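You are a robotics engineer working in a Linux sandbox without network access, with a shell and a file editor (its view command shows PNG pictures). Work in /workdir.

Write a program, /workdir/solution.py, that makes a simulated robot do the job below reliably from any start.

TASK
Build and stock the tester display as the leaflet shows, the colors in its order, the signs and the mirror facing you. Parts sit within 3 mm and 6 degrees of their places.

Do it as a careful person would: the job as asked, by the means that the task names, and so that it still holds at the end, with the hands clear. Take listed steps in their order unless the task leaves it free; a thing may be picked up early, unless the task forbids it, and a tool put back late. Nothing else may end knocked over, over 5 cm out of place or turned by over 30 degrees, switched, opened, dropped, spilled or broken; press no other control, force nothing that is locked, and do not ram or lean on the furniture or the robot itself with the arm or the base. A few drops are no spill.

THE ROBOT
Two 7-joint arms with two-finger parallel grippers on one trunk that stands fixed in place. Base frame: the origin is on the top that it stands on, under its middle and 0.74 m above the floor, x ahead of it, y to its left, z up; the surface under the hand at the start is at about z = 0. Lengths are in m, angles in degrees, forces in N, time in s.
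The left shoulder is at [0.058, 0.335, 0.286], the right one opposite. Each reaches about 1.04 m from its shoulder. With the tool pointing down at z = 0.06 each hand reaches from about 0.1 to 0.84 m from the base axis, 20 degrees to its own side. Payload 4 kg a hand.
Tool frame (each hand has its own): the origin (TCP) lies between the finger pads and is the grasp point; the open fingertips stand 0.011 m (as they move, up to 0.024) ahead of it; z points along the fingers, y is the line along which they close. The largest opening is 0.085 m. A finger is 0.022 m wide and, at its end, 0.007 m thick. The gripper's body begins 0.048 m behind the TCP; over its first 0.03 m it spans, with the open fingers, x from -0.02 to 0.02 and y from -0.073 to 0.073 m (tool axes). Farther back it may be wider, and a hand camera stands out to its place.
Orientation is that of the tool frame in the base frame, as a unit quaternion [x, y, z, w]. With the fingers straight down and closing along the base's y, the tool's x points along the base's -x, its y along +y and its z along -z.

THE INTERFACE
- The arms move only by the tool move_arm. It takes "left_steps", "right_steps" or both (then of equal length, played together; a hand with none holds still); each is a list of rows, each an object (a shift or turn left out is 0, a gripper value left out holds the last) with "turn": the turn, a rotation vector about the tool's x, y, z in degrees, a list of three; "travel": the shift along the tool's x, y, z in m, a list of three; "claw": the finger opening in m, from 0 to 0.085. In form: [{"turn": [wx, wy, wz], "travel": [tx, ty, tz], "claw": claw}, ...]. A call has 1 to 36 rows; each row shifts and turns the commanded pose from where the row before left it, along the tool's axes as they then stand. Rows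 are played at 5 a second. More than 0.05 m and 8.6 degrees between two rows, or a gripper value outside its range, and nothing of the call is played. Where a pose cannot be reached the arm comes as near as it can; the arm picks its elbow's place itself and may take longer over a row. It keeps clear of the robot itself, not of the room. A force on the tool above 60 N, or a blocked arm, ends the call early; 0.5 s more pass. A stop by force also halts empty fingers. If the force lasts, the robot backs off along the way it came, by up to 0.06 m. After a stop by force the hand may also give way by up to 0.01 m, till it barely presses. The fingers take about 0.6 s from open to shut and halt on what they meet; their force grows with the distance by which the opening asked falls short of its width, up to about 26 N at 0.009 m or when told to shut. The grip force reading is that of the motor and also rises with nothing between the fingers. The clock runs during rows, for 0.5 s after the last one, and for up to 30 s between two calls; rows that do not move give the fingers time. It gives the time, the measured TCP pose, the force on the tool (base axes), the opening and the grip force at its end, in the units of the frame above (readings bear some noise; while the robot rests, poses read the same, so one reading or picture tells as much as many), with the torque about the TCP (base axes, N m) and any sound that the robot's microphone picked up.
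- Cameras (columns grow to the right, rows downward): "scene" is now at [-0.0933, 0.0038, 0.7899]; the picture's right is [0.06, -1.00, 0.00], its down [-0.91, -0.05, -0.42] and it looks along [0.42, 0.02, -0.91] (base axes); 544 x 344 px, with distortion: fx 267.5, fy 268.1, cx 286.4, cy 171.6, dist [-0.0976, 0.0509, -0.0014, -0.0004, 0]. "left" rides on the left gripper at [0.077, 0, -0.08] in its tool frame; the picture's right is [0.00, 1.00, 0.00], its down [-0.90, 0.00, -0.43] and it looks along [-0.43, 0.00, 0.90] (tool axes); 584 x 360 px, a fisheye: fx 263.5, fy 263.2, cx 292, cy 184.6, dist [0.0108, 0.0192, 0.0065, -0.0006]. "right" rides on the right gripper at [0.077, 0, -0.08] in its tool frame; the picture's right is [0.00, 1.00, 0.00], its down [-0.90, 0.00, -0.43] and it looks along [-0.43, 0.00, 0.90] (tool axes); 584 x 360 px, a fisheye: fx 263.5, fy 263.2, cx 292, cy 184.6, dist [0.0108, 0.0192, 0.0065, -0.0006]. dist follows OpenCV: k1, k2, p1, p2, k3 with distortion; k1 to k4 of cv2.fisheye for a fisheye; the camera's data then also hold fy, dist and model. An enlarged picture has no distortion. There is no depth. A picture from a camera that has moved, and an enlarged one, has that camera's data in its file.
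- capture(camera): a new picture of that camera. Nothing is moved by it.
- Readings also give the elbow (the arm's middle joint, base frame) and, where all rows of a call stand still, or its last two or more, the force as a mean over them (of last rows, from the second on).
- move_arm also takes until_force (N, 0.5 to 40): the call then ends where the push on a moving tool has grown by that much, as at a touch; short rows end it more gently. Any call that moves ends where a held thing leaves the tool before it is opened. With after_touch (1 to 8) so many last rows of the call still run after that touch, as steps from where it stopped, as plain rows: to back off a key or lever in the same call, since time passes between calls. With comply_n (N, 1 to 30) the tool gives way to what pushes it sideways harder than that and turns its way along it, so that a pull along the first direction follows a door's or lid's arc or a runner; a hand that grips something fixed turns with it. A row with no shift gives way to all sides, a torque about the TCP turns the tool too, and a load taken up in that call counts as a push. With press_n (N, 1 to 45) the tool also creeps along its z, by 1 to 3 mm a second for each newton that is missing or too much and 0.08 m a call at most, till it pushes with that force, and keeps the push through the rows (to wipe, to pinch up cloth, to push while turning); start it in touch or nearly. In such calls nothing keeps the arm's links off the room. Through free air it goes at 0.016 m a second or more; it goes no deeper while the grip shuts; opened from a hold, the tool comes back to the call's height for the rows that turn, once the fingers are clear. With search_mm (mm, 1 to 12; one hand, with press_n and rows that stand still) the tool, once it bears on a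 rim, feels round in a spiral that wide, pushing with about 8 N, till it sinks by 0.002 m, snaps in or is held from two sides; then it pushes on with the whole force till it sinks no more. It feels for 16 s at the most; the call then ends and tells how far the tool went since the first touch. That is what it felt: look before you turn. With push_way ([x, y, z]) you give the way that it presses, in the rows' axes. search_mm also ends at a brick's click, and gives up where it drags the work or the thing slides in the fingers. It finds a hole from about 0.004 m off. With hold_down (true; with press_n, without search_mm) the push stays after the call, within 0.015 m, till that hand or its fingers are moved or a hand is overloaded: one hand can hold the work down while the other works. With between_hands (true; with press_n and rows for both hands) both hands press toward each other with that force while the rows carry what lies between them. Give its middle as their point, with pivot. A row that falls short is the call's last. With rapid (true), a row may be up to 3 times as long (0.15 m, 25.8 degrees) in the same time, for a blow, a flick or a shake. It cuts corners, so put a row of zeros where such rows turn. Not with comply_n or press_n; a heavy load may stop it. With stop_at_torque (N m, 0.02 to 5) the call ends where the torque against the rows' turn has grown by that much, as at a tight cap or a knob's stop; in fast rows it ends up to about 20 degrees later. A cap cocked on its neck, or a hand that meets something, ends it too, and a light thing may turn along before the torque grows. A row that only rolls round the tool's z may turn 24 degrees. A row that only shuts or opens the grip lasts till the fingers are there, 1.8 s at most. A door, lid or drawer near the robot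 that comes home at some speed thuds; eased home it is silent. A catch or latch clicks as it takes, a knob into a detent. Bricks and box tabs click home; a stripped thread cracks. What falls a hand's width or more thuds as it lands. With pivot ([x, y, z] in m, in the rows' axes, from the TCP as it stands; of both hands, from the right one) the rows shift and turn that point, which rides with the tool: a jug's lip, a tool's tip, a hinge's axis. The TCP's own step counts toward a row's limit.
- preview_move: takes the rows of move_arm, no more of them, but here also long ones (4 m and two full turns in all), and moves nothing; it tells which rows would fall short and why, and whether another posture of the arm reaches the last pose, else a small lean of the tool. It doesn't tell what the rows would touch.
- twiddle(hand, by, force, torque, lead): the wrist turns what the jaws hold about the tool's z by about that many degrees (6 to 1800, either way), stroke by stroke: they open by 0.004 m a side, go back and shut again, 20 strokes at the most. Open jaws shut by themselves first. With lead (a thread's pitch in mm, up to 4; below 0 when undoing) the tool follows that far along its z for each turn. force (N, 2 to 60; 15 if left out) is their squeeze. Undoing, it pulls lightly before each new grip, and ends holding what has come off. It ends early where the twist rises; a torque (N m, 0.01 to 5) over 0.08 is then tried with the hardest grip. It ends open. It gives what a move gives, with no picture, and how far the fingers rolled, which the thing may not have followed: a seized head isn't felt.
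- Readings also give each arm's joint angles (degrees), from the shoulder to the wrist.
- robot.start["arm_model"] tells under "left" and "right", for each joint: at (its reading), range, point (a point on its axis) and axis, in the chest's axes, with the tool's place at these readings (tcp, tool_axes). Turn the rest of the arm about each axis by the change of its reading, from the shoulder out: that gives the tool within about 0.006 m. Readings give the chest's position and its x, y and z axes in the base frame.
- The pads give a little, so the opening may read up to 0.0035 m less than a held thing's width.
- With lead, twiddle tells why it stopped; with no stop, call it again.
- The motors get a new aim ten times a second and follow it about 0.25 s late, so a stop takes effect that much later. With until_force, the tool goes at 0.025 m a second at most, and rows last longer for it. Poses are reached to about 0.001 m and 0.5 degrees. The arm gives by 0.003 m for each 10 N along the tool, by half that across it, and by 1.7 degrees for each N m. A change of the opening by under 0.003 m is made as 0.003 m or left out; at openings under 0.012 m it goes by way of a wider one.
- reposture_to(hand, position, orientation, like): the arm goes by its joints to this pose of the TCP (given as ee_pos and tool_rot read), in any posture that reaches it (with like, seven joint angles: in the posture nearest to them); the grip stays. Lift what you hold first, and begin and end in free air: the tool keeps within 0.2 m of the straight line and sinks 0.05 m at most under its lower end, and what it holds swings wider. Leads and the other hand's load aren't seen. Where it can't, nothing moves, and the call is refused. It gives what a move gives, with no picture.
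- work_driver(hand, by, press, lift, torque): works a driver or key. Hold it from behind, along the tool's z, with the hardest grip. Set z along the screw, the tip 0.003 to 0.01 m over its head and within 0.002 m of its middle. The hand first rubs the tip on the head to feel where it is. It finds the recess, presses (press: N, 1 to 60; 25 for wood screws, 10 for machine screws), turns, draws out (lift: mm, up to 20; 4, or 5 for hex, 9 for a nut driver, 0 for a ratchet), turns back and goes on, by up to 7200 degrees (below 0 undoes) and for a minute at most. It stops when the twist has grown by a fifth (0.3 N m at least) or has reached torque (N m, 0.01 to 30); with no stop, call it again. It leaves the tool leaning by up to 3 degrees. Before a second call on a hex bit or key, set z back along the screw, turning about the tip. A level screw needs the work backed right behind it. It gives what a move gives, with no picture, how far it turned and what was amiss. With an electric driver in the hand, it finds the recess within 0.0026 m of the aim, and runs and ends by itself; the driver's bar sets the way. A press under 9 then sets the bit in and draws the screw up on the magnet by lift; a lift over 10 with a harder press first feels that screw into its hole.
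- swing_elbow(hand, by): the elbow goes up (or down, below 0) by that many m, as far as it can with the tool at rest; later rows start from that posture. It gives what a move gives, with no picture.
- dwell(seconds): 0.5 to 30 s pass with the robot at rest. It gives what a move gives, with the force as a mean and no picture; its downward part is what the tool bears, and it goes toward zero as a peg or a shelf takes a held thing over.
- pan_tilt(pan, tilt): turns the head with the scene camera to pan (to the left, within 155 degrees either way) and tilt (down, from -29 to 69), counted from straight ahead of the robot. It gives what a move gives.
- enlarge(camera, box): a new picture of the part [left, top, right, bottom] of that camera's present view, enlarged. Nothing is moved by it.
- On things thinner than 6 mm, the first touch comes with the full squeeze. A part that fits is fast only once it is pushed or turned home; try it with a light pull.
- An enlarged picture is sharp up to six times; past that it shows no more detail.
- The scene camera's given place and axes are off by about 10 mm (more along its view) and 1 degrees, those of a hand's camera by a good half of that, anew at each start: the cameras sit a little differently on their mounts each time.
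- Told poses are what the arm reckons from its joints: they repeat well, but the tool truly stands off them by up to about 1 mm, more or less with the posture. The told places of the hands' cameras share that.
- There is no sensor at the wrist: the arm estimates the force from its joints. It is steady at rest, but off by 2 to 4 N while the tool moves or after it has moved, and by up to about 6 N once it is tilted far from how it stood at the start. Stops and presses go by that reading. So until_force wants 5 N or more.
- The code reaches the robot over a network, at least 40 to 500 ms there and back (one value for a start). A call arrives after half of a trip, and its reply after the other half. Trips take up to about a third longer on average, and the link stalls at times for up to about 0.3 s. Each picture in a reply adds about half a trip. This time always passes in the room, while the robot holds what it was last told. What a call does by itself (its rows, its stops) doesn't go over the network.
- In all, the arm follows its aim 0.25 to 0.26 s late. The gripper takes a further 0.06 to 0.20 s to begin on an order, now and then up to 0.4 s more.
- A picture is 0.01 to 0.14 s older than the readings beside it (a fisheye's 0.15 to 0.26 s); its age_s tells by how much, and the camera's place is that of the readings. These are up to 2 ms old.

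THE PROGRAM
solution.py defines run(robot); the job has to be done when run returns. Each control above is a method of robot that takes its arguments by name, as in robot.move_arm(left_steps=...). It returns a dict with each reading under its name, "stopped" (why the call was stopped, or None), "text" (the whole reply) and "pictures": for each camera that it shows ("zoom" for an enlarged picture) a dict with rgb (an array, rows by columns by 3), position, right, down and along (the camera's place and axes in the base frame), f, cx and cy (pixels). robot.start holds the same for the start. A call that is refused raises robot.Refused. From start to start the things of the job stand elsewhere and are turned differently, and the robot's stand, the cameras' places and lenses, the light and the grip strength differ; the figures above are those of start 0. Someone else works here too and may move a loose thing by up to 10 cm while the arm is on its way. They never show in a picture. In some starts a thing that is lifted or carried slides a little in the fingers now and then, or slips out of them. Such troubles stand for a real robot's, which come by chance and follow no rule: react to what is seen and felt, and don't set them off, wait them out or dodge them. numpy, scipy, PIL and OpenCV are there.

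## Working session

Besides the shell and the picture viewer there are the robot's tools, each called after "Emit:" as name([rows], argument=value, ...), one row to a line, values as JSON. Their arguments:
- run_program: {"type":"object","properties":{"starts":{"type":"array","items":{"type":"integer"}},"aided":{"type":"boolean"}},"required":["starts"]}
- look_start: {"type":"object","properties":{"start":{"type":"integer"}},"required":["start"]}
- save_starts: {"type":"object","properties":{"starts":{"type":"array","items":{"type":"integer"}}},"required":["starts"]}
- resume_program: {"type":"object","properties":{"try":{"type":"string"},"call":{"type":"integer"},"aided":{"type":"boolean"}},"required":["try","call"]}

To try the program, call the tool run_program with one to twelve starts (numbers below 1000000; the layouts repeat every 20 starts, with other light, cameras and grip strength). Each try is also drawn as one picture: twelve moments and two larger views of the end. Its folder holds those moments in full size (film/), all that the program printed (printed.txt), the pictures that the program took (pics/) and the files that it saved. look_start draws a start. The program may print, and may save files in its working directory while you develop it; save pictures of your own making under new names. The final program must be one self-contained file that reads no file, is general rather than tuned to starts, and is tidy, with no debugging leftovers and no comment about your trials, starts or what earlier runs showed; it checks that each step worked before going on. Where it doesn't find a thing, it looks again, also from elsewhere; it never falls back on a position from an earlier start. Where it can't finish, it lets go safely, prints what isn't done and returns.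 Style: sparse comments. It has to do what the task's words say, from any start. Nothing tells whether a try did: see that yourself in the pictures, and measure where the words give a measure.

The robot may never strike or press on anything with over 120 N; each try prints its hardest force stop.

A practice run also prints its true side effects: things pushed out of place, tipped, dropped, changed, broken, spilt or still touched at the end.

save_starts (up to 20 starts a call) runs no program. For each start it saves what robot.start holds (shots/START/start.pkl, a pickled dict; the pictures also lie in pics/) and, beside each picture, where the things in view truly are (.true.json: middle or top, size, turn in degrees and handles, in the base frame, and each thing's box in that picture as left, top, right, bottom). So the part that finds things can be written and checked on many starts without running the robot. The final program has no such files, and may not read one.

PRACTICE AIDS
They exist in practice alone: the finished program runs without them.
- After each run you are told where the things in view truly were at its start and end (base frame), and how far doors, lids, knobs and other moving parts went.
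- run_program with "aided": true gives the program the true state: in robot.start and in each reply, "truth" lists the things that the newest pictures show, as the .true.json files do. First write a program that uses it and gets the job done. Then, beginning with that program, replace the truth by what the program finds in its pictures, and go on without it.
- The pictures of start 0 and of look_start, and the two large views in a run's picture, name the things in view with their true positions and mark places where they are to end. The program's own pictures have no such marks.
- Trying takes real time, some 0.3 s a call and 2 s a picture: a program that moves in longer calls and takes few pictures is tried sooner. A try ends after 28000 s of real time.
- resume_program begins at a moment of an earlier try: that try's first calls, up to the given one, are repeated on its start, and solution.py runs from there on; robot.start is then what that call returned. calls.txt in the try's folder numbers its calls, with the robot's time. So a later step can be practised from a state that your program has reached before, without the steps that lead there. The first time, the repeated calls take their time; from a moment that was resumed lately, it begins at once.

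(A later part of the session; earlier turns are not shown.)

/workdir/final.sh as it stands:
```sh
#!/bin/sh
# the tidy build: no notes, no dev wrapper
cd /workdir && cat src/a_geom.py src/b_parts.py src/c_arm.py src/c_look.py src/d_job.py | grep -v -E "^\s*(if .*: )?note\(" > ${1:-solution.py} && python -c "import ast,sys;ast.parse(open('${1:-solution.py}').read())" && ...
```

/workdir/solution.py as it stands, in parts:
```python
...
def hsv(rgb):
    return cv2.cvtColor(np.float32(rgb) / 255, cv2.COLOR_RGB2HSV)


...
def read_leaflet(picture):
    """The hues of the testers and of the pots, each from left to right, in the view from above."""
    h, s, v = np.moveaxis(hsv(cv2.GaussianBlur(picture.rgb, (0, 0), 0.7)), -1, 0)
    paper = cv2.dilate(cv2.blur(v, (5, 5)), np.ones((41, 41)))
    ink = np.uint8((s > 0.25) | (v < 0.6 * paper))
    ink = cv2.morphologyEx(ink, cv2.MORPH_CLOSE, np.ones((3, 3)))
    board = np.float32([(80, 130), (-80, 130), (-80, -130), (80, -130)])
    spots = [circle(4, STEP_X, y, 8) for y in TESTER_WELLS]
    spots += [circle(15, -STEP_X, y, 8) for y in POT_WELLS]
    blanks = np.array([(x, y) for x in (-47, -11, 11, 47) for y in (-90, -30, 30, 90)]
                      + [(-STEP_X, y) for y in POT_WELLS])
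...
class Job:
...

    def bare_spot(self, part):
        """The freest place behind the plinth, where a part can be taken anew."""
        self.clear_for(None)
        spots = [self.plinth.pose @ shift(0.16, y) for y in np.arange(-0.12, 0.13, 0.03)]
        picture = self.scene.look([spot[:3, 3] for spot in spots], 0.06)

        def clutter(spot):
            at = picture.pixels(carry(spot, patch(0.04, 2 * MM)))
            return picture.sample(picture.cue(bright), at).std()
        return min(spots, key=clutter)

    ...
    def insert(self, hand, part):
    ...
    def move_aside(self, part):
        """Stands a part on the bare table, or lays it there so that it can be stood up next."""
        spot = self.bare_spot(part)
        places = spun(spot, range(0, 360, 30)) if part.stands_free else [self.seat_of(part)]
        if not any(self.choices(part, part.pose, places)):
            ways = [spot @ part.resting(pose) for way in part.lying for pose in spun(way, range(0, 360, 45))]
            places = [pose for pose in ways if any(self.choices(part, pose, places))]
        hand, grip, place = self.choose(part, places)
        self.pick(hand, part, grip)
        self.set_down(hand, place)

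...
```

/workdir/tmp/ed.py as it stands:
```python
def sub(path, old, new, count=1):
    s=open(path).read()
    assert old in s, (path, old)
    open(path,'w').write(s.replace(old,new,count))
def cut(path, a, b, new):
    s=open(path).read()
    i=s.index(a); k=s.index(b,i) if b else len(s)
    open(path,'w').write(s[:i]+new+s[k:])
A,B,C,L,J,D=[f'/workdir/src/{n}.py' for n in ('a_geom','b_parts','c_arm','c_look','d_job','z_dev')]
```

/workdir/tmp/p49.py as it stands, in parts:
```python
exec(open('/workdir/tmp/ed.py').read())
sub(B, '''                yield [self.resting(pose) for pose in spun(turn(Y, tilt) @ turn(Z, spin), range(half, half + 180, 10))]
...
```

```bash
cd /workdir && cat > tmp/p50.py <<'E'
import sys; sys.path.insert(0,'/workdir/tmp')
from ed import *
sub(J,"def bare_spot(self, part):","def bare_spot(self):")
sub(J,"self.bare_spot(part)","self.bare_spot()")
sub(L,"    h, s, v = np.moveaxis(hsv(cv2.GaussianBlur","    _, s, v = np.moveaxis(hsv(cv2.GaussianBlur")
E
python tmp/p50.py && ./final.sh && python tmp/lint.py solution.py; wc -l solution.py; sed -n 1,400p solution.py
```

```text
unused local landmarks eye
unused local in_the_way told
undefined set()
1780 solution.py
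"""Builds and stocks the tester display.

Parts are found by fitting their outlines to enlarged pictures. Each one is measured again
in the hand, set over its place, eased in under a force limit, and checked afterwards.
"""
import contextlib
import copy
import dataclasses
import functools
import heapq
import itertools

import cv2
import numpy as np
from numpy.linalg import inv
from scipy.ndimage import gaussian_filter1d, map_coordinates
from scipy.optimize import least_squares
from scipy.spatial.transform import Rotation

MM = 0.001
DEG = np.pi / 180
X, Y, Z = np.eye(3)


# ---------------------------------------------------------------- poses (4 x 4)

def frame(position=(0, 0, 0), rotation=None):
    pose = np.eye(4)
    pose[:3, 3] = position
    if rotation is not None:
        pose[:3, :3] = rotation
    return pose


def shift(x=0.0, y=0.0, z=0.0):
    return frame((x, y, z))


def turn(axis, degrees):
    return frame(rotation=Rotation.from_rotvec(np.multiply(axis, degrees * DEG)).as_matrix())


def nudge(six):
    return frame(six[:3], Rotation.from_rotvec(six[3:6]).as_matrix())


def offset_of(pose):
    return np.r_[pose[:3, 3], Rotation.from_matrix(pose[:3, :3]).as_rotvec()]


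def carry(pose, points):
    return np.asarray(points) @ pose[:3, :3].T + pose[:3, 3]


def unit(v):
    return v / (np.linalg.norm(v, axis=-1, keepdims=True) + 1e-12)


def angle_gap(a, b):
    return np.abs((np.subtract(a, b) + 180) % 360 - 180)


def heading(pose):
    return np.arctan2(pose[1, 0], pose[0, 0]) / DEG


def lean(pose):
    return np.arccos(np.clip(pose[2, 2], -1, 1)) / DEG


def toppled(pose):
    return lean(pose) > 5


def level(pose):
    return frame(pose[:3, 3]) @ turn(Z, heading(pose))


def corners(low, high):
    return np.array(list(itertools.product(*zip(low, high))), float)


# ---------------------------------------------------------------- shapes

def rectangle(x0, x1, y0, y1):
    return np.array([[x0, y0], [x1, y0], [x1, y1], [x0, y1]], float)


def circle(radius, x=0.0, y=0.0, sides=48):
    a = np.arange(sides) * 2 * np.pi / sides
    return np.c_[x + radius * np.cos(a), y + radius * np.sin(a)]


class Shape:
    """Convex solids, seen by their outline, and rims, seen as the border of a bright face."""

    def __init__(self, cue=None, spacing=2 * MM):
        self.cue, self.spacing = cue, spacing
        self.solids = []
        self.boxes = []
        self.edges = np.zeros((0, 14))   # point, tangent, two face normals, rounding, is a rim

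    def _edge(self, a, b, first, second, rounding, rim):
        length = np.linalg.norm(b - a)
        count = max(1, int(length / self.spacing), min(4, int(length / MM)))
        points = a + np.outer((np.arange(count) + 0.5) / count, b - a)
        rest = np.tile(np.r_[unit(b - a), first, second, rounding, rim], (count, 1))
        self.edges = np.vstack([self.edges, np.c_[points, rest]])

    def prism(self, outline, low, high, pose=np.eye(4), rounding=0.0, drawn=True):
        """Adds a solid; outline, low and high are in mm."""
        outline, low, high, rounding = outline * MM, low * MM, high * MM, rounding * MM
        axis = pose[:3, 2]
        under, over = (carry(pose, np.c_[outline, np.full(len(outline), z)]) for z in (low, high))
        walls = unit(np.cross(np.roll(under, -1, 0) - under, axis))
        normals = np.vstack([walls, -axis, axis])
        anchors = np.vstack([under, under[0], over[0]])
        self.solids.append(np.c_[normals, (normals * anchors).sum(1)])
        both = np.vstack([under, over])
        self.boxes.append((both.min(0), both.max(0)))
        if drawn:
            before = np.roll(walls, 1, 0)
            inset = rounding * (walls + before) / (1 + (walls * before).sum(1, keepdims=True))
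            under, over = under - inset + rounding * axis, over - inset - rounding * axis
            for i in range(len(outline)):
                j = (i + 1) % len(outline)
                self._edge(under[i], under[j], walls[i], -axis, rounding, 0)
                self._edge(over[i], over[j], walls[i], axis, rounding, 0)
                self._edge(under[i], over[i], walls[i], before[i], rounding, 0)
        return self

    def box(self, x0, x1, y0, y1, z0, z1, **more):
        return self.prism(rectangle(x0, x1, y0, y1), z0, z1, **more)

    def rim(self, outline, z, hole=True, pose=np.eye(4)):
        points = carry(pose, np.c_[outline, np.full(len(outline), z)] * MM)
        axis = pose[:3, 2]
        for a, b in zip(points, np.roll(points, -1, 0)):
            outward = unit(np.cross(b - a, axis))
            self._edge(a, b, axis, -outward if hole else outward, 0, 1)
        return self

    def line(self, a, b, face, outward):
        """Adds one stretch of a face's border."""
        self._edge(np.multiply(a, MM), np.multiply(b, MM), face, outward, 0, 1)
        return self

    def band(self, outline, low, high):
        """Adds the borders of a stripe round a solid."""
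        for z, inward in ((low, Z), (high, -Z)):
            points = np.c_[outline, np.full(len(outline), z)] * MM
            for a, b in zip(points, np.roll(points, -1, 0)):
                self._edge(a, b, unit(np.cross(b - a, Z)), inward, 0, 1)
        return self

    def only(self, chosen):
        """The same shape, seen only by some of its edge points."""
        less = copy.copy(self)
        less.edges = self.edges[chosen]
        return less

    def above(self, z):
        return self.only(self.edges[:, 2] >= z)

    def starkest(self, eye):
        """Leaves out the rims with a wall in view below them, whose foot could pass for the rim."""
        e = self.edges
        return self.only((e[:, 13] == 0) | ((e[:, 9:12] * unit(eye - e[:, :3])).sum(1) < 0.02))

    @property
    def hull(self):
        return np.vstack([corners(*box) for box in self.boxes])

    def skin(self):
        """Points all over the boxes around the solids."""
        clouds = []
        for low, high in self.boxes:
            lines = [np.linspace(a, b, int((b - a) / (9 * MM)) + 2) for a, b in zip(low, high)]
            grid = np.array(list(itertools.product(*lines)))
            clouds.append(grid[((grid == low) | (grid == high)).any(1)])
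        return np.vstack(clouds)

    def gap_to(self, points):
        return min(np.maximum(low - points, points - high).max(1).min(initial=1.0)
                   for low, high in self.boxes)

    def crossed(self, eye, points, reach):
        """Which rays from eye through points meet a solid before reach times their length."""
        rays = points - eye
        hit = np.zeros(len(points), bool)
        for planes in self.solids:
            slope = rays @ planes[:, :3].T
            slope[np.abs(slope) < 1e-12] = 1e-12
            t = (planes[:, 3] - planes[:, :3] @ eye) / slope
            enter = np.where(slope < 0, t, 0).max(1)
            leave = np.where(slope > 0, t, np.inf).min(1)
            hit |= (enter < leave) & (enter < reach)
        return hit

    def seen_from(self, eye):
        """Visible edge points with their tangents and the way out of the part."""
        e = self.edges
        rim = e[:, 13] > 0
        sight = unit(eye - e[:, :3])
        first, second = (e[:, 6:9] * sight).sum(1), (e[:, 9:12] * sight).sum(1)
        keep = np.where(rim, first > 0.15, first * second < 0)
        e, rim, sight = e[keep], rim[keep], sight[keep]
        out = unit(np.cross(e[:, 3:6], sight))
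        away = np.where(rim[:, None], e[:, 9:12], e[:, 6:9] + e[:, 9:12])
        out *= np.sign((out * away).sum(1))[:, None]
        points = e[:, :3] + out * e[:, 12:13]
        hidden = np.where(rim, self.crossed(eye, points, 0.995),
                          self.crossed(eye, points + out * 0.6 * MM, np.inf))
        return points[~hidden], e[~hidden, 3:6], out[~hidden]


# ---------------------------------------------------------------- pictures

class Picture:
    """One picture; told is the camera's pose as given, pose the corrected one."""

    def __init__(self, data, correction=np.eye(4), balance=1.0, blockers=()):
        self.data = data
        self.rgb = (data['rgb'] * balance).astype(np.float32)
        axes = np.c_[data['right'], data['down'], data['along']]
        self.told = frame(data['position'], Rotation.from_matrix(axes).as_matrix())
        self.pose = self.told @ correction
        self.blockers = list(blockers)
        self._cues = {}

    def cue(self, rule):
        if rule not in self._cues:
            self._cues[rule] = rule(self.rgb).astype(np.float32)
        return self._cues[rule]

    def image_of(self, points):
        """Pixels of points given in the camera's frame."""
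        d = self.data
        x, y, z = np.moveaxis(points, -1, 0)
        if d.get('model') == 'fisheye':
            r = np.hypot(x, y) + 1e-12
            angle = np.arctan2(r, z)
            scale = angle * np.polyval([*d['dist'][::-1], 1], np.minimum(angle, 1.6) ** 2) / r
            a, b = x * scale, y * scale
        else:
            z = np.maximum(z, 1e-4)
            a, b = x / z, y / z
            if d.get('model') == 'radial':
                k1, k2, p1, p2, k3 = d['dist']
                r2 = a * a + b * b
                scale = np.polyval([k3, k2, k1, 1], r2)
                a, b = (a * scale + 2 * p1 * a * b + p2 * (r2 + 2 * a * a),
                        b * scale + 2 * p2 * a * b + p1 * (r2 + 2 * b * b))
        return np.stack([d['f'] * a + d['cx'], d.get('fy', d['f']) * b + d['cy']], -1)

    def pixels(self, points):
        return self.image_of(carry(inv(self.pose), points))

    def inside(self, pixels, margin=0):
        height, width = self.rgb.shape[:2]
        return ((pixels >= margin) & (pixels <= (width - 1 - margin, height - 1 - margin))).all(-1)

    def sample(self, image, pixels, order=1):
        return map_coordinates(image, [pixels[..., 1], pixels[..., 0]], order=order, mode='nearest')

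    def outline(self, shape, seen_as, blockers=()):
        """Edge points of a shape posed as seen_as in the camera, their pixels and normals."""
        eye = inv(seen_as)[:3, 3]
        points, tangents, out = shape.seen_from(eye)
        in_camera = carry(seen_as, points)
        keep = in_camera[:, 2] > 0.01
        for other, pose in [*self.blockers, *blockers]:
            to_other = inv(pose) @ self.pose
            keep &= ~other.crossed(to_other[:3, 3], carry(to_other, in_camera), 0.995)
        points, tangents, out = points[keep], tangents[keep], out[keep]
        at, ahead, beside = (self.image_of(carry(seen_as, points + d * 1e-4))
                             for d in (0, tangents, out))
        along = unit(ahead - at)
        normals = np.c_[-along[:, 1], along[:, 0]]
        normals *= np.sign((normals * (beside - at)).sum(1))[:, None]
        clear = np.linalg.norm(ahead - at, axis=1) > 0.04 * np.linalg.norm(beside - at, axis=1)
        return points[clear], at[clear], normals[clear]

    def find_edges(self, shape, seen_as, reach, blockers=()):
        """For each edge point, the clearest fall of the shape's cue within reach pixels."""
        points, at, normals = self.outline(shape, seen_as, blockers)
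        keep = self.inside(at, 5)
        points, at, normals = points[keep], at[keep], normals[keep]
        if not len(points):
            return points, at, normals, np.zeros(0)
        steps = np.arange(-reach - 3, reach + 3.01, 0.5)
        line = at[:, None] + steps[None, :, None] * normals[:, None]
        along = np.c_[-normals[:, 1], normals[:, 0]][:, None]
        cue = self.cue(shape.cue)
        profile = np.mean([self.sample(cue, line + k * along) for k in (-2, -1, 0, 1, 2)], 0)
        fall = -2 * gaussian_filter1d(profile, 1.8, axis=1, order=1, mode='nearest')
        middle = fall[:, 1:-1]
        peak = (middle >= fall[:, :-2]) & (middle > fall[:, 2:]) & (np.abs(steps[1:-1]) <= reach)
        merit = np.where(peak, middle * np.exp(-0.5 * (steps[1:-1] / reach) ** 2), 0)
        best = merit.argmax(1) + 1
        rows = np.arange(len(points))
        left, top, right = (fall[rows, best + k] for k in (-1, 0, 1))
        fine = np.clip((left - right) / np.minimum(left - 2 * top + right, -1e-9) / 2, -0.5, 0.5)
        found = at + (steps[best] + 0.5 * fine)[:, None] * normals
        return points, found, normals, np.where(merit.max(1) > 0, top, 0)


# ---------------------------------------------------------------- fitting

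EDGE_FLOOR = 1.5


def fit(terms, spread, reaches):
    """Finds the parameters that lay shapes on their edges in the pictures.

    A term is (picture, shape, parameters -> the shape's pose in that camera, what may hide it);
    spread is how far each parameter may lie from zero. Gives them and the share of the edges met.
    """
    spread = np.asarray(spread, float)
    x = np.zeros(len(spread))
    share = 0.0
    for reach in reaches:
        matches = [picture.find_edges(shape, posed(x), reach, blockers)
                   for picture, shape, posed, blockers in terms]

        def misses(values):
            return [((picture.image_of(carry(posed(values), points)) - found) * normals).sum(1)
                    for (picture, _, posed, _), (points, found, normals, _) in zip(terms, matches)]

        strength = np.concatenate([m[3] for m in matches])
        trust = np.clip(strength / EDGE_FLOOR - 0.7, 0, 1)
        miss = np.concatenate(misses(x))
        slopes = np.stack([(np.concatenate(misses(x + step)) - miss) / 1e-3
                           for step in np.diag(spread * 1e-3)], 1)
        step = np.zeros(len(x))
        for width in np.geomspace(reach, max(reach / 6, 0.5), 6):
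            weight = 0.5 * trust / (1 + ((miss + slopes @ step) / width) ** 2) ** 2
            normal = slopes.T @ (slopes * weight[:, None]) + np.eye(len(x))
            step = -np.linalg.solve(normal, slopes.T @ (weight * miss) + x / spread)
        x = x + step * spread
        met = (np.abs(np.concatenate(misses(x))) < 1.2) & (strength > EDGE_FLOOR)
        share = float(met.sum() / max(len(met), 30))
    return x, share


def patch(span, step):
    """Level offsets that cover a square."""
    line = np.arange(-span, span + step / 2, step)
    return np.array([(dx, dy, 0) for dx in line for dy in line])


def spun(pose, angles):
    return [frame(pose[:3, 3]) @ turn(Z, a) @ frame(rotation=pose[:3, :3]) for a in angles]


def sweep(picture, shape, poses, offsets, step, blockers=(), allowed=None, crop=False, grain=0.1):
    """The pose, moved by one of the offsets, that best suits the picture, and a score up to 1.
    One outline serves for the offsets within a square of side grain."""
    to_camera = inv(picture.pose)
    middle = carry(to_camera @ poses[0], shape.hull.mean(0))
    blur = max(1.0, 0.6 * step * picture.data['f'] / max(middle[2], 0.05))
    rise_y, rise_x = np.gradient(cv2.GaussianBlur(picture.cue(shape.cue), (0, 0), blur) * blur)

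    def scores(points, normals, offsets):
        at = picture.pixels(points + offsets[:, None])
        inside = picture.inside(at)
        col, row = np.moveaxis(np.rint(at * inside[..., None]).astype(int), -1, 0)
        gx, gy = rise_x[row, col], rise_y[row, col]
        size = np.hypot(gx, gy) + 1e-6
        agreement = np.maximum(-(gx * normals[:, 0] + gy * normals[:, 1]) / size, 0)
        return (inside * agreement ** 4 * size / (size + EDGE_FLOOR)).mean(1)

    best = (0.0, poses[0])
    for pose in poses:
        left = offsets if allowed is None else offsets[allowed(pose, offsets)]
        cells = np.rint(left / grain).astype(int)
        for cell in np.unique(cells, axis=0):
            tried = left[(cells == cell).all(1)]
            there = frame(tried.mean(0)) @ pose
            points, at, normals = picture.outline(shape, to_camera @ there, blockers)
            if crop:
                points, normals = points[picture.inside(at)], normals[picture.inside(at)]
            if len(points) < 12:
                continue
            for count, kept in ((32, 60), (160, 1)):
                some = np.linspace(0, len(points) - 1, min(len(points), count)).astype(int)
                score = scores(carry(pose, points[some]), normals[some], tried)
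                tried = tried[np.argsort(-score)[:kept]]
            if score.max() > best[0]:
                best = (float(score.max()), frame(tried[0]) @ pose)
    return best[1], best[0]


# ---------------------------------------------------------------- colours

def bright(rgb):
    return rgb.mean(2)
```

```bash
cd /workdir && cat src/b_parts.py
```

```text
# ---------------------------------------------------------------- colours

def bright(rgb):
    return rgb.mean(2)


def dark(rgb):
    return -16 * np.sqrt(rgb.mean(2) + 4)


def warm(rgb):
    return rgb[..., 0] - rgb[..., 2]


def magenta(rgb):
    return rgb[..., 0] / 2 + rgb[..., 2] / 2 - rgb[..., 1]


def palest(rgb):
    return rgb.min(2)


def tint(hue):
    """A cue that is high on this hue and low on grey and on wood."""
    def way(h):
        return unit(np.cos((h - np.array([0, 120, 240])) * DEG))
    weights = unit(way(hue) - 0.6 * max(0, way(hue) @ way(WOOD_HUE)) * way(WOOD_HUE))
    return lambda rgb: rgb @ weights


def hsv(rgb):
    return cv2.cvtColor(np.float32(rgb) / 255, cv2.COLOR_RGB2HSV)


def coloured(hue, leeway, least, most=1.0, rivals=()):
    def mask(rgb):
        h, s, v = np.moveaxis(hsv(cv2.blur(rgb, (3, 3))), -1, 0)
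        limit = functools.reduce(np.minimum, (angle_gap(h, rival) for rival in rivals), leeway)
        return (angle_gap(h, hue) <= limit) & (s > least) & (s <= most) & (v > 0.1)
    return mask


def whitish(rgb):
    _, s, v = np.moveaxis(hsv(cv2.blur(rgb, (3, 3))), -1, 0)
    return (s < 0.15) & (v > 0.6 * np.percentile(v, 90))


def white_balance(rgb):
    pixels = rgb.reshape(-1, 3).astype(float) + 1
    pixels = pixels[(np.ptp(pixels, axis=1) < 0.3 * pixels.max(1)) & (pixels.max(1) < 250)]
    grey = np.median(pixels[pixels.sum(1) >= np.percentile(pixels.sum(1), 60)], 0)
    return grey.mean() / grey


# ---------------------------------------------------------------- the kit
# Each part's frame has its origin under its middle and, in the display, the plinth's axes:
# x to the back, y to the left, z up. Shapes are in mm.

WOOD_HUE, PANEL_HUE = 35, 328
TRAY_FLOOR = 4 * MM
TESTER_WELLS = (74, 38, -38, -74)
POT_WELLS = (60, 0, -60)
STEP_X, SIDE_Y = 29, 105


def fingertip(opening):
    """How far the fingertips stand ahead of the TCP."""
    swing = np.arcsin(opening / 0.1143 - 0.103)
    return 0.024 + 0.05715 * (np.cos(swing) - np.cos(0.103))


def tray(x0, x1, y0, y1, holders):
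    """A tray's rim and its holders, each given by its middle, half sizes and height."""
    shape = Shape(bright, 3 * MM)
    for wall in ((x0, x0 + 6, y0, y1), (x1 - 6, x1, y0, y1), (x0, x1, y0, y0 + 6), (x0, x1, y1 - 6, y1)):
        shape.box(*wall, 0, 8, drawn=False)
    for x, y, dx, dy, height in holders:
        sides = x - dx, x + dx, y - dy, y + dy
        shape.box(*sides, 0, height - 0.1, drawn=False).rim(rectangle(*sides), height, hole=False)
    return shape


PANEL_TRAY = tray(-135, 135, -40, 210, [(-64, 0, 48, 12, 14), (64, 0, 48, 12, 14)])
TESTER_TRAY = tray(-230, 40, -125, 125, [(0, 0, 12, 88, 45), (-60, 55, 10, 41.5, 12),
                                         (-60, -60, 14, 14, 22), (-120, 0, 17, 95, 16)])


@dataclasses.dataclass(eq=False)
class Grip:
    pose: np.ndarray                # of the hand, in the part's frame
    width: float
    opening: float
    awkward: float


class Part:
    """A part, its seat in the plinth's frame, and where it was last seen."""

    hand = 'right'                  # the hand that is tried first
    stands_on = ('plinth',)
    play = 0.5 * MM                 # clearance on each side in its seat
    sunk = 0.0                      # how deep it stands in its holder on the tray
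    headings = range(-30, 31, 3)    # how it may be turned as it waits
    spins = (0,)                    # turns about its z that leave it the same
    wobble = (0.3, 0.3, 1.5)        # how far it may be off its expected turn, in degrees
    slack = (4, 0.3, 4, 0.3, 4, 0.3)   # how it may lie in the fingers, in mm and degrees
    slides, swings = (0, 2, 4, 6, 8, 10, 13), (0,)   # where to start the search for that
    yaws, rolls = (0, 180), (0,)    # ways to take it; at yaw 0 the fingers close along y
    tips = (0, 10, -10, 20, -20, 30, -30, 45, -45)
    mask = None                     # its colour
    holder = None                   # lacking a colour: where it waits, from the header sign
    marks = np.zeros((0, 3))        # points on it that have this colour
    extra = ()                      # further shapes that mark it
    headroom = 2.5 * MM             # over its seat's rim while it is lined up
    aside = (0, 0)                  # where it is held while the hand looks at its seat
    details = ()                    # spots on it that need a closer look
    guides = ()                     # shapes on its carrier to go by where it hides the others
    stands_free = False             # whether it may be set down without a holder
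    lying = ()                      # turns from upright that lay it flat
    pinches = ()                    # (axis, width, point) in mm to take it by when it has toppled

    def __init__(self, name, x, y, z):
        self.name = name
        self.seat = shift(x * MM, y * MM, z * MM)
        self.pose = None
        self.home = None            # where it was taken from
        self.fell_at = None
        self.fitted = False
        self.barred = []            # places of the wrist from which it could not be taken

    @property
    def shapes(self):
        return (self.shape, *self.extra)

    @property
    def middle(self):
        return (self.shape.hull.min(0) + self.shape.hull.max(0)) / 2

    def landmarks(self, eye):
        """The shapes to measure it by, from this point in the base frame."""
        return self.shapes

    @property
    def showing(self):
        """The shapes that show while it stands in a holder, the most telling one first."""
        return tuple(shape.above(self.sunk) for shape in self.shapes)

    def resting(self, turned):
        """Its pose when it is turned so and rests on the origin."""
        lowest = carry(turned, self.shape.hull)[:, 2].min()
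        return shift(*-carry(turned, self.middle)[:2], -lowest) @ turned

    def tumbles(self):
        """Groups of ways that it may have come to lie; one without pinches is sought near upright."""
        if not self.pinches:
            for tilt in range(-30, 31, 6):
                yield spun(self.resting(turn(X, tilt)), np.mean(self.headings) + np.arange(-88, 89, 4))
            return
        for tilt, half in itertools.product(range(0, 181, 15), (0, 180)):
            for spin in np.arange(0, 360 / len(self.spins), 15 / max(np.sin(tilt * DEG), 0.01)):
                ways = spun(turn(Y, tilt) @ turn(Z, spin), range(half, half + 180, 10))
                yield [self.resting(way) for way in ways]

    def grips(self):
        """Grips on the upright part. The pads bear at touch, and their tips reach past it;
        a positive tip leans the hand away from its camera."""
        back = fingertip(self.width) - self.past
        for (rank, yaw), roll, tip in itertools.product(enumerate(self.yaws), self.rolls, self.tips):
            pose = frame(self.touch) @ turn(Z, yaw) @ turn(X, roll) @ turn(Y, 180 + tip) @ shift(z=-back)
            yield Grip(pose, self.width, min(self.width + self.room, 0.085),
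                       rank + abs(roll) / 10 + max(tip / 10, -tip / 7))

    def rescue_grips(self, lying):
        """Grips from above on the part as it lies, down to ones with just a corner of the pads."""
        for (axis, width, point), sign, tip in itertools.product(self.pinches, (1, -1), range(0, 360, 15)):
            across = np.roll(axis, 1)
            axes = np.c_[across, sign * axis, sign * np.cross(across, axis)]
            hand = frame(np.multiply(point, MM), axes) @ turn(Y, tip)
            if (lying @ hand)[2, 2] > -0.55:
                continue
            for aside, past in itertools.product((0, 5, -5, 10, -10), (12, 8, 5, 3, 1.5)):
                pose = hand @ shift(aside * MM, 0, past * MM - fingertip(width * MM))
                own = carry(inv(pose), self.shape.skin)
                if min(gripper(width + 1).gap_to(own), WRIST.gap_to(own)) > 0:
                    yield Grip(pose, width * MM, min((width + 9) * MM, 0.085), abs(aside) / 5 + 20 / past)


class Plinth(Part):
    shape = Shape(warm, 4 * MM).box(-80, 80, -130, 130, 0, 22).box(60, 78, -91, 91, 10, 48)
    slots = (Shape(bright).box(60, 78, -91, 91, 10, 47.5, drawn=False)
             .rim(rectangle(-40.5, 40.5, SIDE_Y - 3.5, SIDE_Y + 3.5), 22)
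             .rim(rectangle(-40.5, 40.5, -SIDE_Y - 3.5, -SIDE_Y + 3.5), 22)
             .rim(rectangle(-70.2, -65.8, -35.5, 35.5), 22)
             .rim(rectangle(66.5, 71.5, -80.3, 80.3), 48))
    edge = (Shape(warm, 1.5 * MM).box(-80, 80, -130, 130, 0, 21.6, rounding=1)
            .box(60, 78, -91, 91, 10, 48, drawn=False))
    mouth = Shape(bright, 1 * MM).rim(rectangle(-70.2, -65.8, -35.5, 35.5), 22)
    throat = Shape(bright).rim(circle(2.4, 69, 78.1, 96), 46).only(slice(10, 28))
    mask = staticmethod(coloured(WOOD_HUE, 12, 0.22, 0.65))
    marks = np.array([(x, y, 22) for x in (-50, 0, 40) for y in (-80, 0, 80)]) * MM

    def landmarks(self, eye):
        return (self.slots.starkest(carry(inv(self.pose), eye)),)


class Side(Part):
    hand = 'left'
    sunk = 15 * MM
    width, room, depth = 55 * MM, 14 * MM, 14 * MM
    touch, past, yaws = (28.5 * MM, 0, 60 * MM), 10 * MM, (90, -90)
    slack = (3, 0.4, 3, 0.3, 3, 1)
    lying = (turn(Y, 90) @ turn(Z, 90), turn(Y, 90) @ turn(Z, -90))
    pinches = ((X, 55, (28.5, 0, 60)), (X, 55, (28.5, 0, 45)), (X, 80, (0, 0, 7)),
               (Y, 6, (28, 0, 60)), (Y, 6, (44, 0, 35)), (Y, 6, (-44, 0, 23)), (Y, 6, (0, 0, 12)))
    feet = np.array([(-40, 0, 0), (40, 0, 0)]) * MM
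    mask = staticmethod(coloured(PANEL_HUE, 16, 0.3, 0.75))
    marks = np.array([(15, 0, 40), (45, 0, 40), (28, 0, 65), (-29, 0, 30), (-48, 0, 25)]) * MM
    shape = (Shape(magenta, 1.5 * MM)
             .box(-56, 4, -3, 3, 14, 32, rounding=0.4).box(1, 56, -3, 3, 14, 72, rounding=0.4)
             .box(-40, -18, -3, 3, 27, 44, rounding=1).box(18, 40, -3, 3, 67, 84, rounding=1)
             .box(-40, 40, -3, 3, 0, 17, rounding=0.5))


class Tier(Part):
    hand = 'left'
    stands_on = ('left side', 'right side')
    headings = range(-120, -59, 2)
    spins = (0, 180)
    play = 0.8 * MM
    width, room, depth = 52 * MM, 14 * MM, 12 * MM
    touch, past, yaws = (0, 0, 10 * MM), 7 * MM, (90, -90)
    slack = (4, 0.5, 3, 0.7, 4, 0.3)
    feet = np.array([(0, -SIDE_Y, 0), (0, SIDE_Y, 0)]) * MM
    mask = staticmethod(whitish)
    marks = np.array([(x, y, 16) for x in (-21, 21) for y in (-92, -30, 30, 92)]) * MM

    def __init__(self, name, x, z, wells):
        super().__init__(name, x, 0, z)
        self.shape = Shape(bright, 1.5 * MM).box(-26, 26, -118, 118, 0, 15.9, drawn=False)
        self.shape.rim(rectangle(-25.9, 25.9, -117.9, 117.9), 16, hole=False)
        for outline in [rectangle(-11.8, 11.8, y - 3.8, y + 3.8) for y in (-SIDE_Y, SIDE_Y)] + wells:
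            self.shape.rim(outline, 16)


class Mirror(Part):
    stands_on = ('tester tier',)
    sunk, holder = 22 * MM, (-60 * MM, -60 * MM, 0)
    width, room, depth = 48 * MM, 20 * MM, 12 * MM
    touch, past = (0, 0, 54 * MM), 15 * MM
    yaws, rolls, tips = (0,), (0, 15, -15, 25, -25, 35, -35), (0, 10, -10)
    slack = (3, 0.4, 3, 4, 4, 3)
    feet = np.array([(0, -5, 0), (0, 5, 0)]) * MM
    face = shift(z=54 * MM) @ turn(Y, -90)
    shape = (Shape(dark, 1 * MM).prism(circle(24), -4, 4, face, rounding=0.3)
             .box(-5, 5, -5, 5, 0, 32, rounding=0.3))
    extra = (Shape(dark, 1 * MM).rim(circle(23.9), 4, False, face).rim(circle(21.55), 4, True, face),)


class Round(Part):
    headings = (0,)
    spins = tuple(range(0, 360, 15))
    wobble = (0.3, 0.3, 0.01)
    stands_free = True
    lying = (turn(Y, 90),)
    feet = np.zeros((1, 3))

    def paint(self, hue, rivals):
        """Gives it its hue; rivals are those of the others of its kind."""
        self.mask = coloured(hue, 28, 0.33, rivals=rivals)
        self.outline = circle(self.width / 2 / MM - 0.03, sides=64)
        self.shape = Shape(tint(hue), 1 * MM)
        self.shape.prism(self.outline, self.taper, self.height, rounding=self.rounding)


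class Tester(Round):
    stands_on = ('tester tier',)
    sunk = 16 * MM
    width, room, depth = 20 * MM, 18 * MM, 12 * MM
    touch, past, yaws = (0, 0, 66 * MM), 14 * MM, (-90, 90, 0, 180)
    taper, height, rounding = 2.5, 78, 1.0
    slack = (4, 0.3, 4, 0.4, 4, 0.01)
    pinches = (*((Y, 20, (0, 0, z)) for z in (62, 45, 28, 12)), (Z, 78, (0, 0, 39)))
    marks = np.array([(0, 0, 62), (0, 0, 69), (0, 0, 76)]) * MM

    def paint(self, hue, rivals):
        super().paint(hue, rivals)
        self.shape.band(self.outline, 51.4, 55.3)


class Pot(Round):
    stands_on = ('pot tier',)
    play = 0.6 * MM
    width, room, depth = 40 * MM, 22 * MM, 12 * MM
    touch, past, yaws = (0, 0, 25 * MM), 8 * MM, (0, 15, -15, 180, 30, -30)
    tips = (*Part.tips, 5, -5, 15, -15, 25, -25, 37, -37, 60, -60)
    taper, height, rounding = 0, 32, 1.6
    slack = (4, 0.3, 4, 0.7, 4, 0.01)
    pinches = ((Y, 40, (0, 0, 22)), (Y, 40, (0, 0, 12)), (Z, 32, (0, 0, 16)))
    marks = np.c_[circle(15.5, sides=6), np.full(6, 32)] * MM
    extra = (Shape(palest, 1 * MM).rim(circle(11), 32, hole=False),)


class SmallSign(Part):
    sunk, holder = 12 * MM, (-60 * MM, 55 * MM, 0)
    width, room, depth = 70 * MM, 14 * MM, 14 * MM
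    touch, past, yaws = (-3 * MM, 0, 32 * MM), 10 * MM, (0,)
    slack = (3, 0.4, 3, 1, 4, 3)
    swings = (0, -3, 3, -6, 6)
    guides = (Plinth.mouth,)
    details = (corners((-8, -38, -14), (8, 38, 0)) * MM,)
    feet = np.array([(0, -35, 0), (0, 35, 0)]) * MM
    shape = Shape(dark, 1.5 * MM).box(-1.9, 1.9, -34.6, 34.6, 0.2, 41.8, rounding=0.4)
    face = frame((-2 * MM, 0, 0), np.c_[-Y, Z, -X])
    letter_t = np.array([(-27.2, 33.85), (-27.2, 32.25), (-24.05, 32.25), (-24.05, 23.85),
                         (-22, 23.85), (-22, 32.25), (-18.8, 32.25), (-18.8, 33.85)])
    letter_e = np.array([(18.2, 33.85), (18.2, 23.85), (26.2, 23.85), (26.2, 25.45), (20.3, 25.45),
                         (20.3, 28.1), (25.5, 28.1), (25.5, 29.75), (20.3, 29.75), (20.3, 32.25),
                         (25.9, 32.25), (25.9, 33.85)])
    extra = (Shape(bright, 0.7 * MM).box(-1.9, 2, -35, 35, 0, 42, drawn=False)
             .rim(letter_t, 0, False, face).rim(letter_e, 0, False, face),)

    @property
    def showing(self):
        return super().showing[::-1]


class Header(Part):
    sunk = 48 * MM
    width, room, depth = 4 * MM, 20 * MM, 40 * MM
    touch, past, yaws = (0, 20 * MM, 190 * MM), 18 * MM, (-90,)
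    tips = (-10, 0, 10)
    wobble = (0.2, 0.2, 1.5)
    slack = (0.3, 1, 5, 0.3, 2, 0.3)
    slides, swings = (0, 7, -7), (0, *np.arange(-6, 6.1, 0.8))
    guides = (Plinth.edge, Plinth.throat)
    aside, headroom = (18 * MM, 0), 8 * MM
    details = (corners((0, 60, 0), (0, 90, 80)) * MM,)
    feet = np.array([(0, -80, 0), (0, 80, 0)]) * MM
    mask = staticmethod(coloured(PANEL_HUE, 22, 0.15))
    marks = np.array([(0, y, z) for y in (-60, 0, 60) for z in (65, 95)]) * MM
    shape = Shape(magenta, 3 * MM).box(-2, 2, -80, 80, 0, 210, rounding=0.4)
    extra = (Shape(magenta, 0.1 * MM).line((-1.2, 80, 0), (1.2, 80, 0), Z, Y),)


def kit():
    """The parts in the leaflet's order."""
    tester_wells = [circle(10.55, 0, y) for y in TESTER_WELLS] + [rectangle(-5.5, 5.5, -5.5, 5.5)]
    return [Side('left side', 0, SIDE_Y, 8), Side('right side', 0, -SIDE_Y, 8),
            Tier('pot tier', -STEP_X, 40, [circle(20.6, 0, y) for y in POT_WELLS]),
            Tier('tester tier', STEP_X, 80, tester_wells),
            Mirror('mirror', STEP_X, 0, 84),
            *[Tester(f'tester {i + 1}', STEP_X, y, 84) for i, y in enumerate(TESTER_WELLS)][::-1],
            *[Pot(f'pot {i + 1}', -STEP_X, y, 44) for i, y in enumerate(POT_WELLS)],
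            SmallSign('small sign', -68, 0, 8), Header('header sign', 69, 0, 8)]
```

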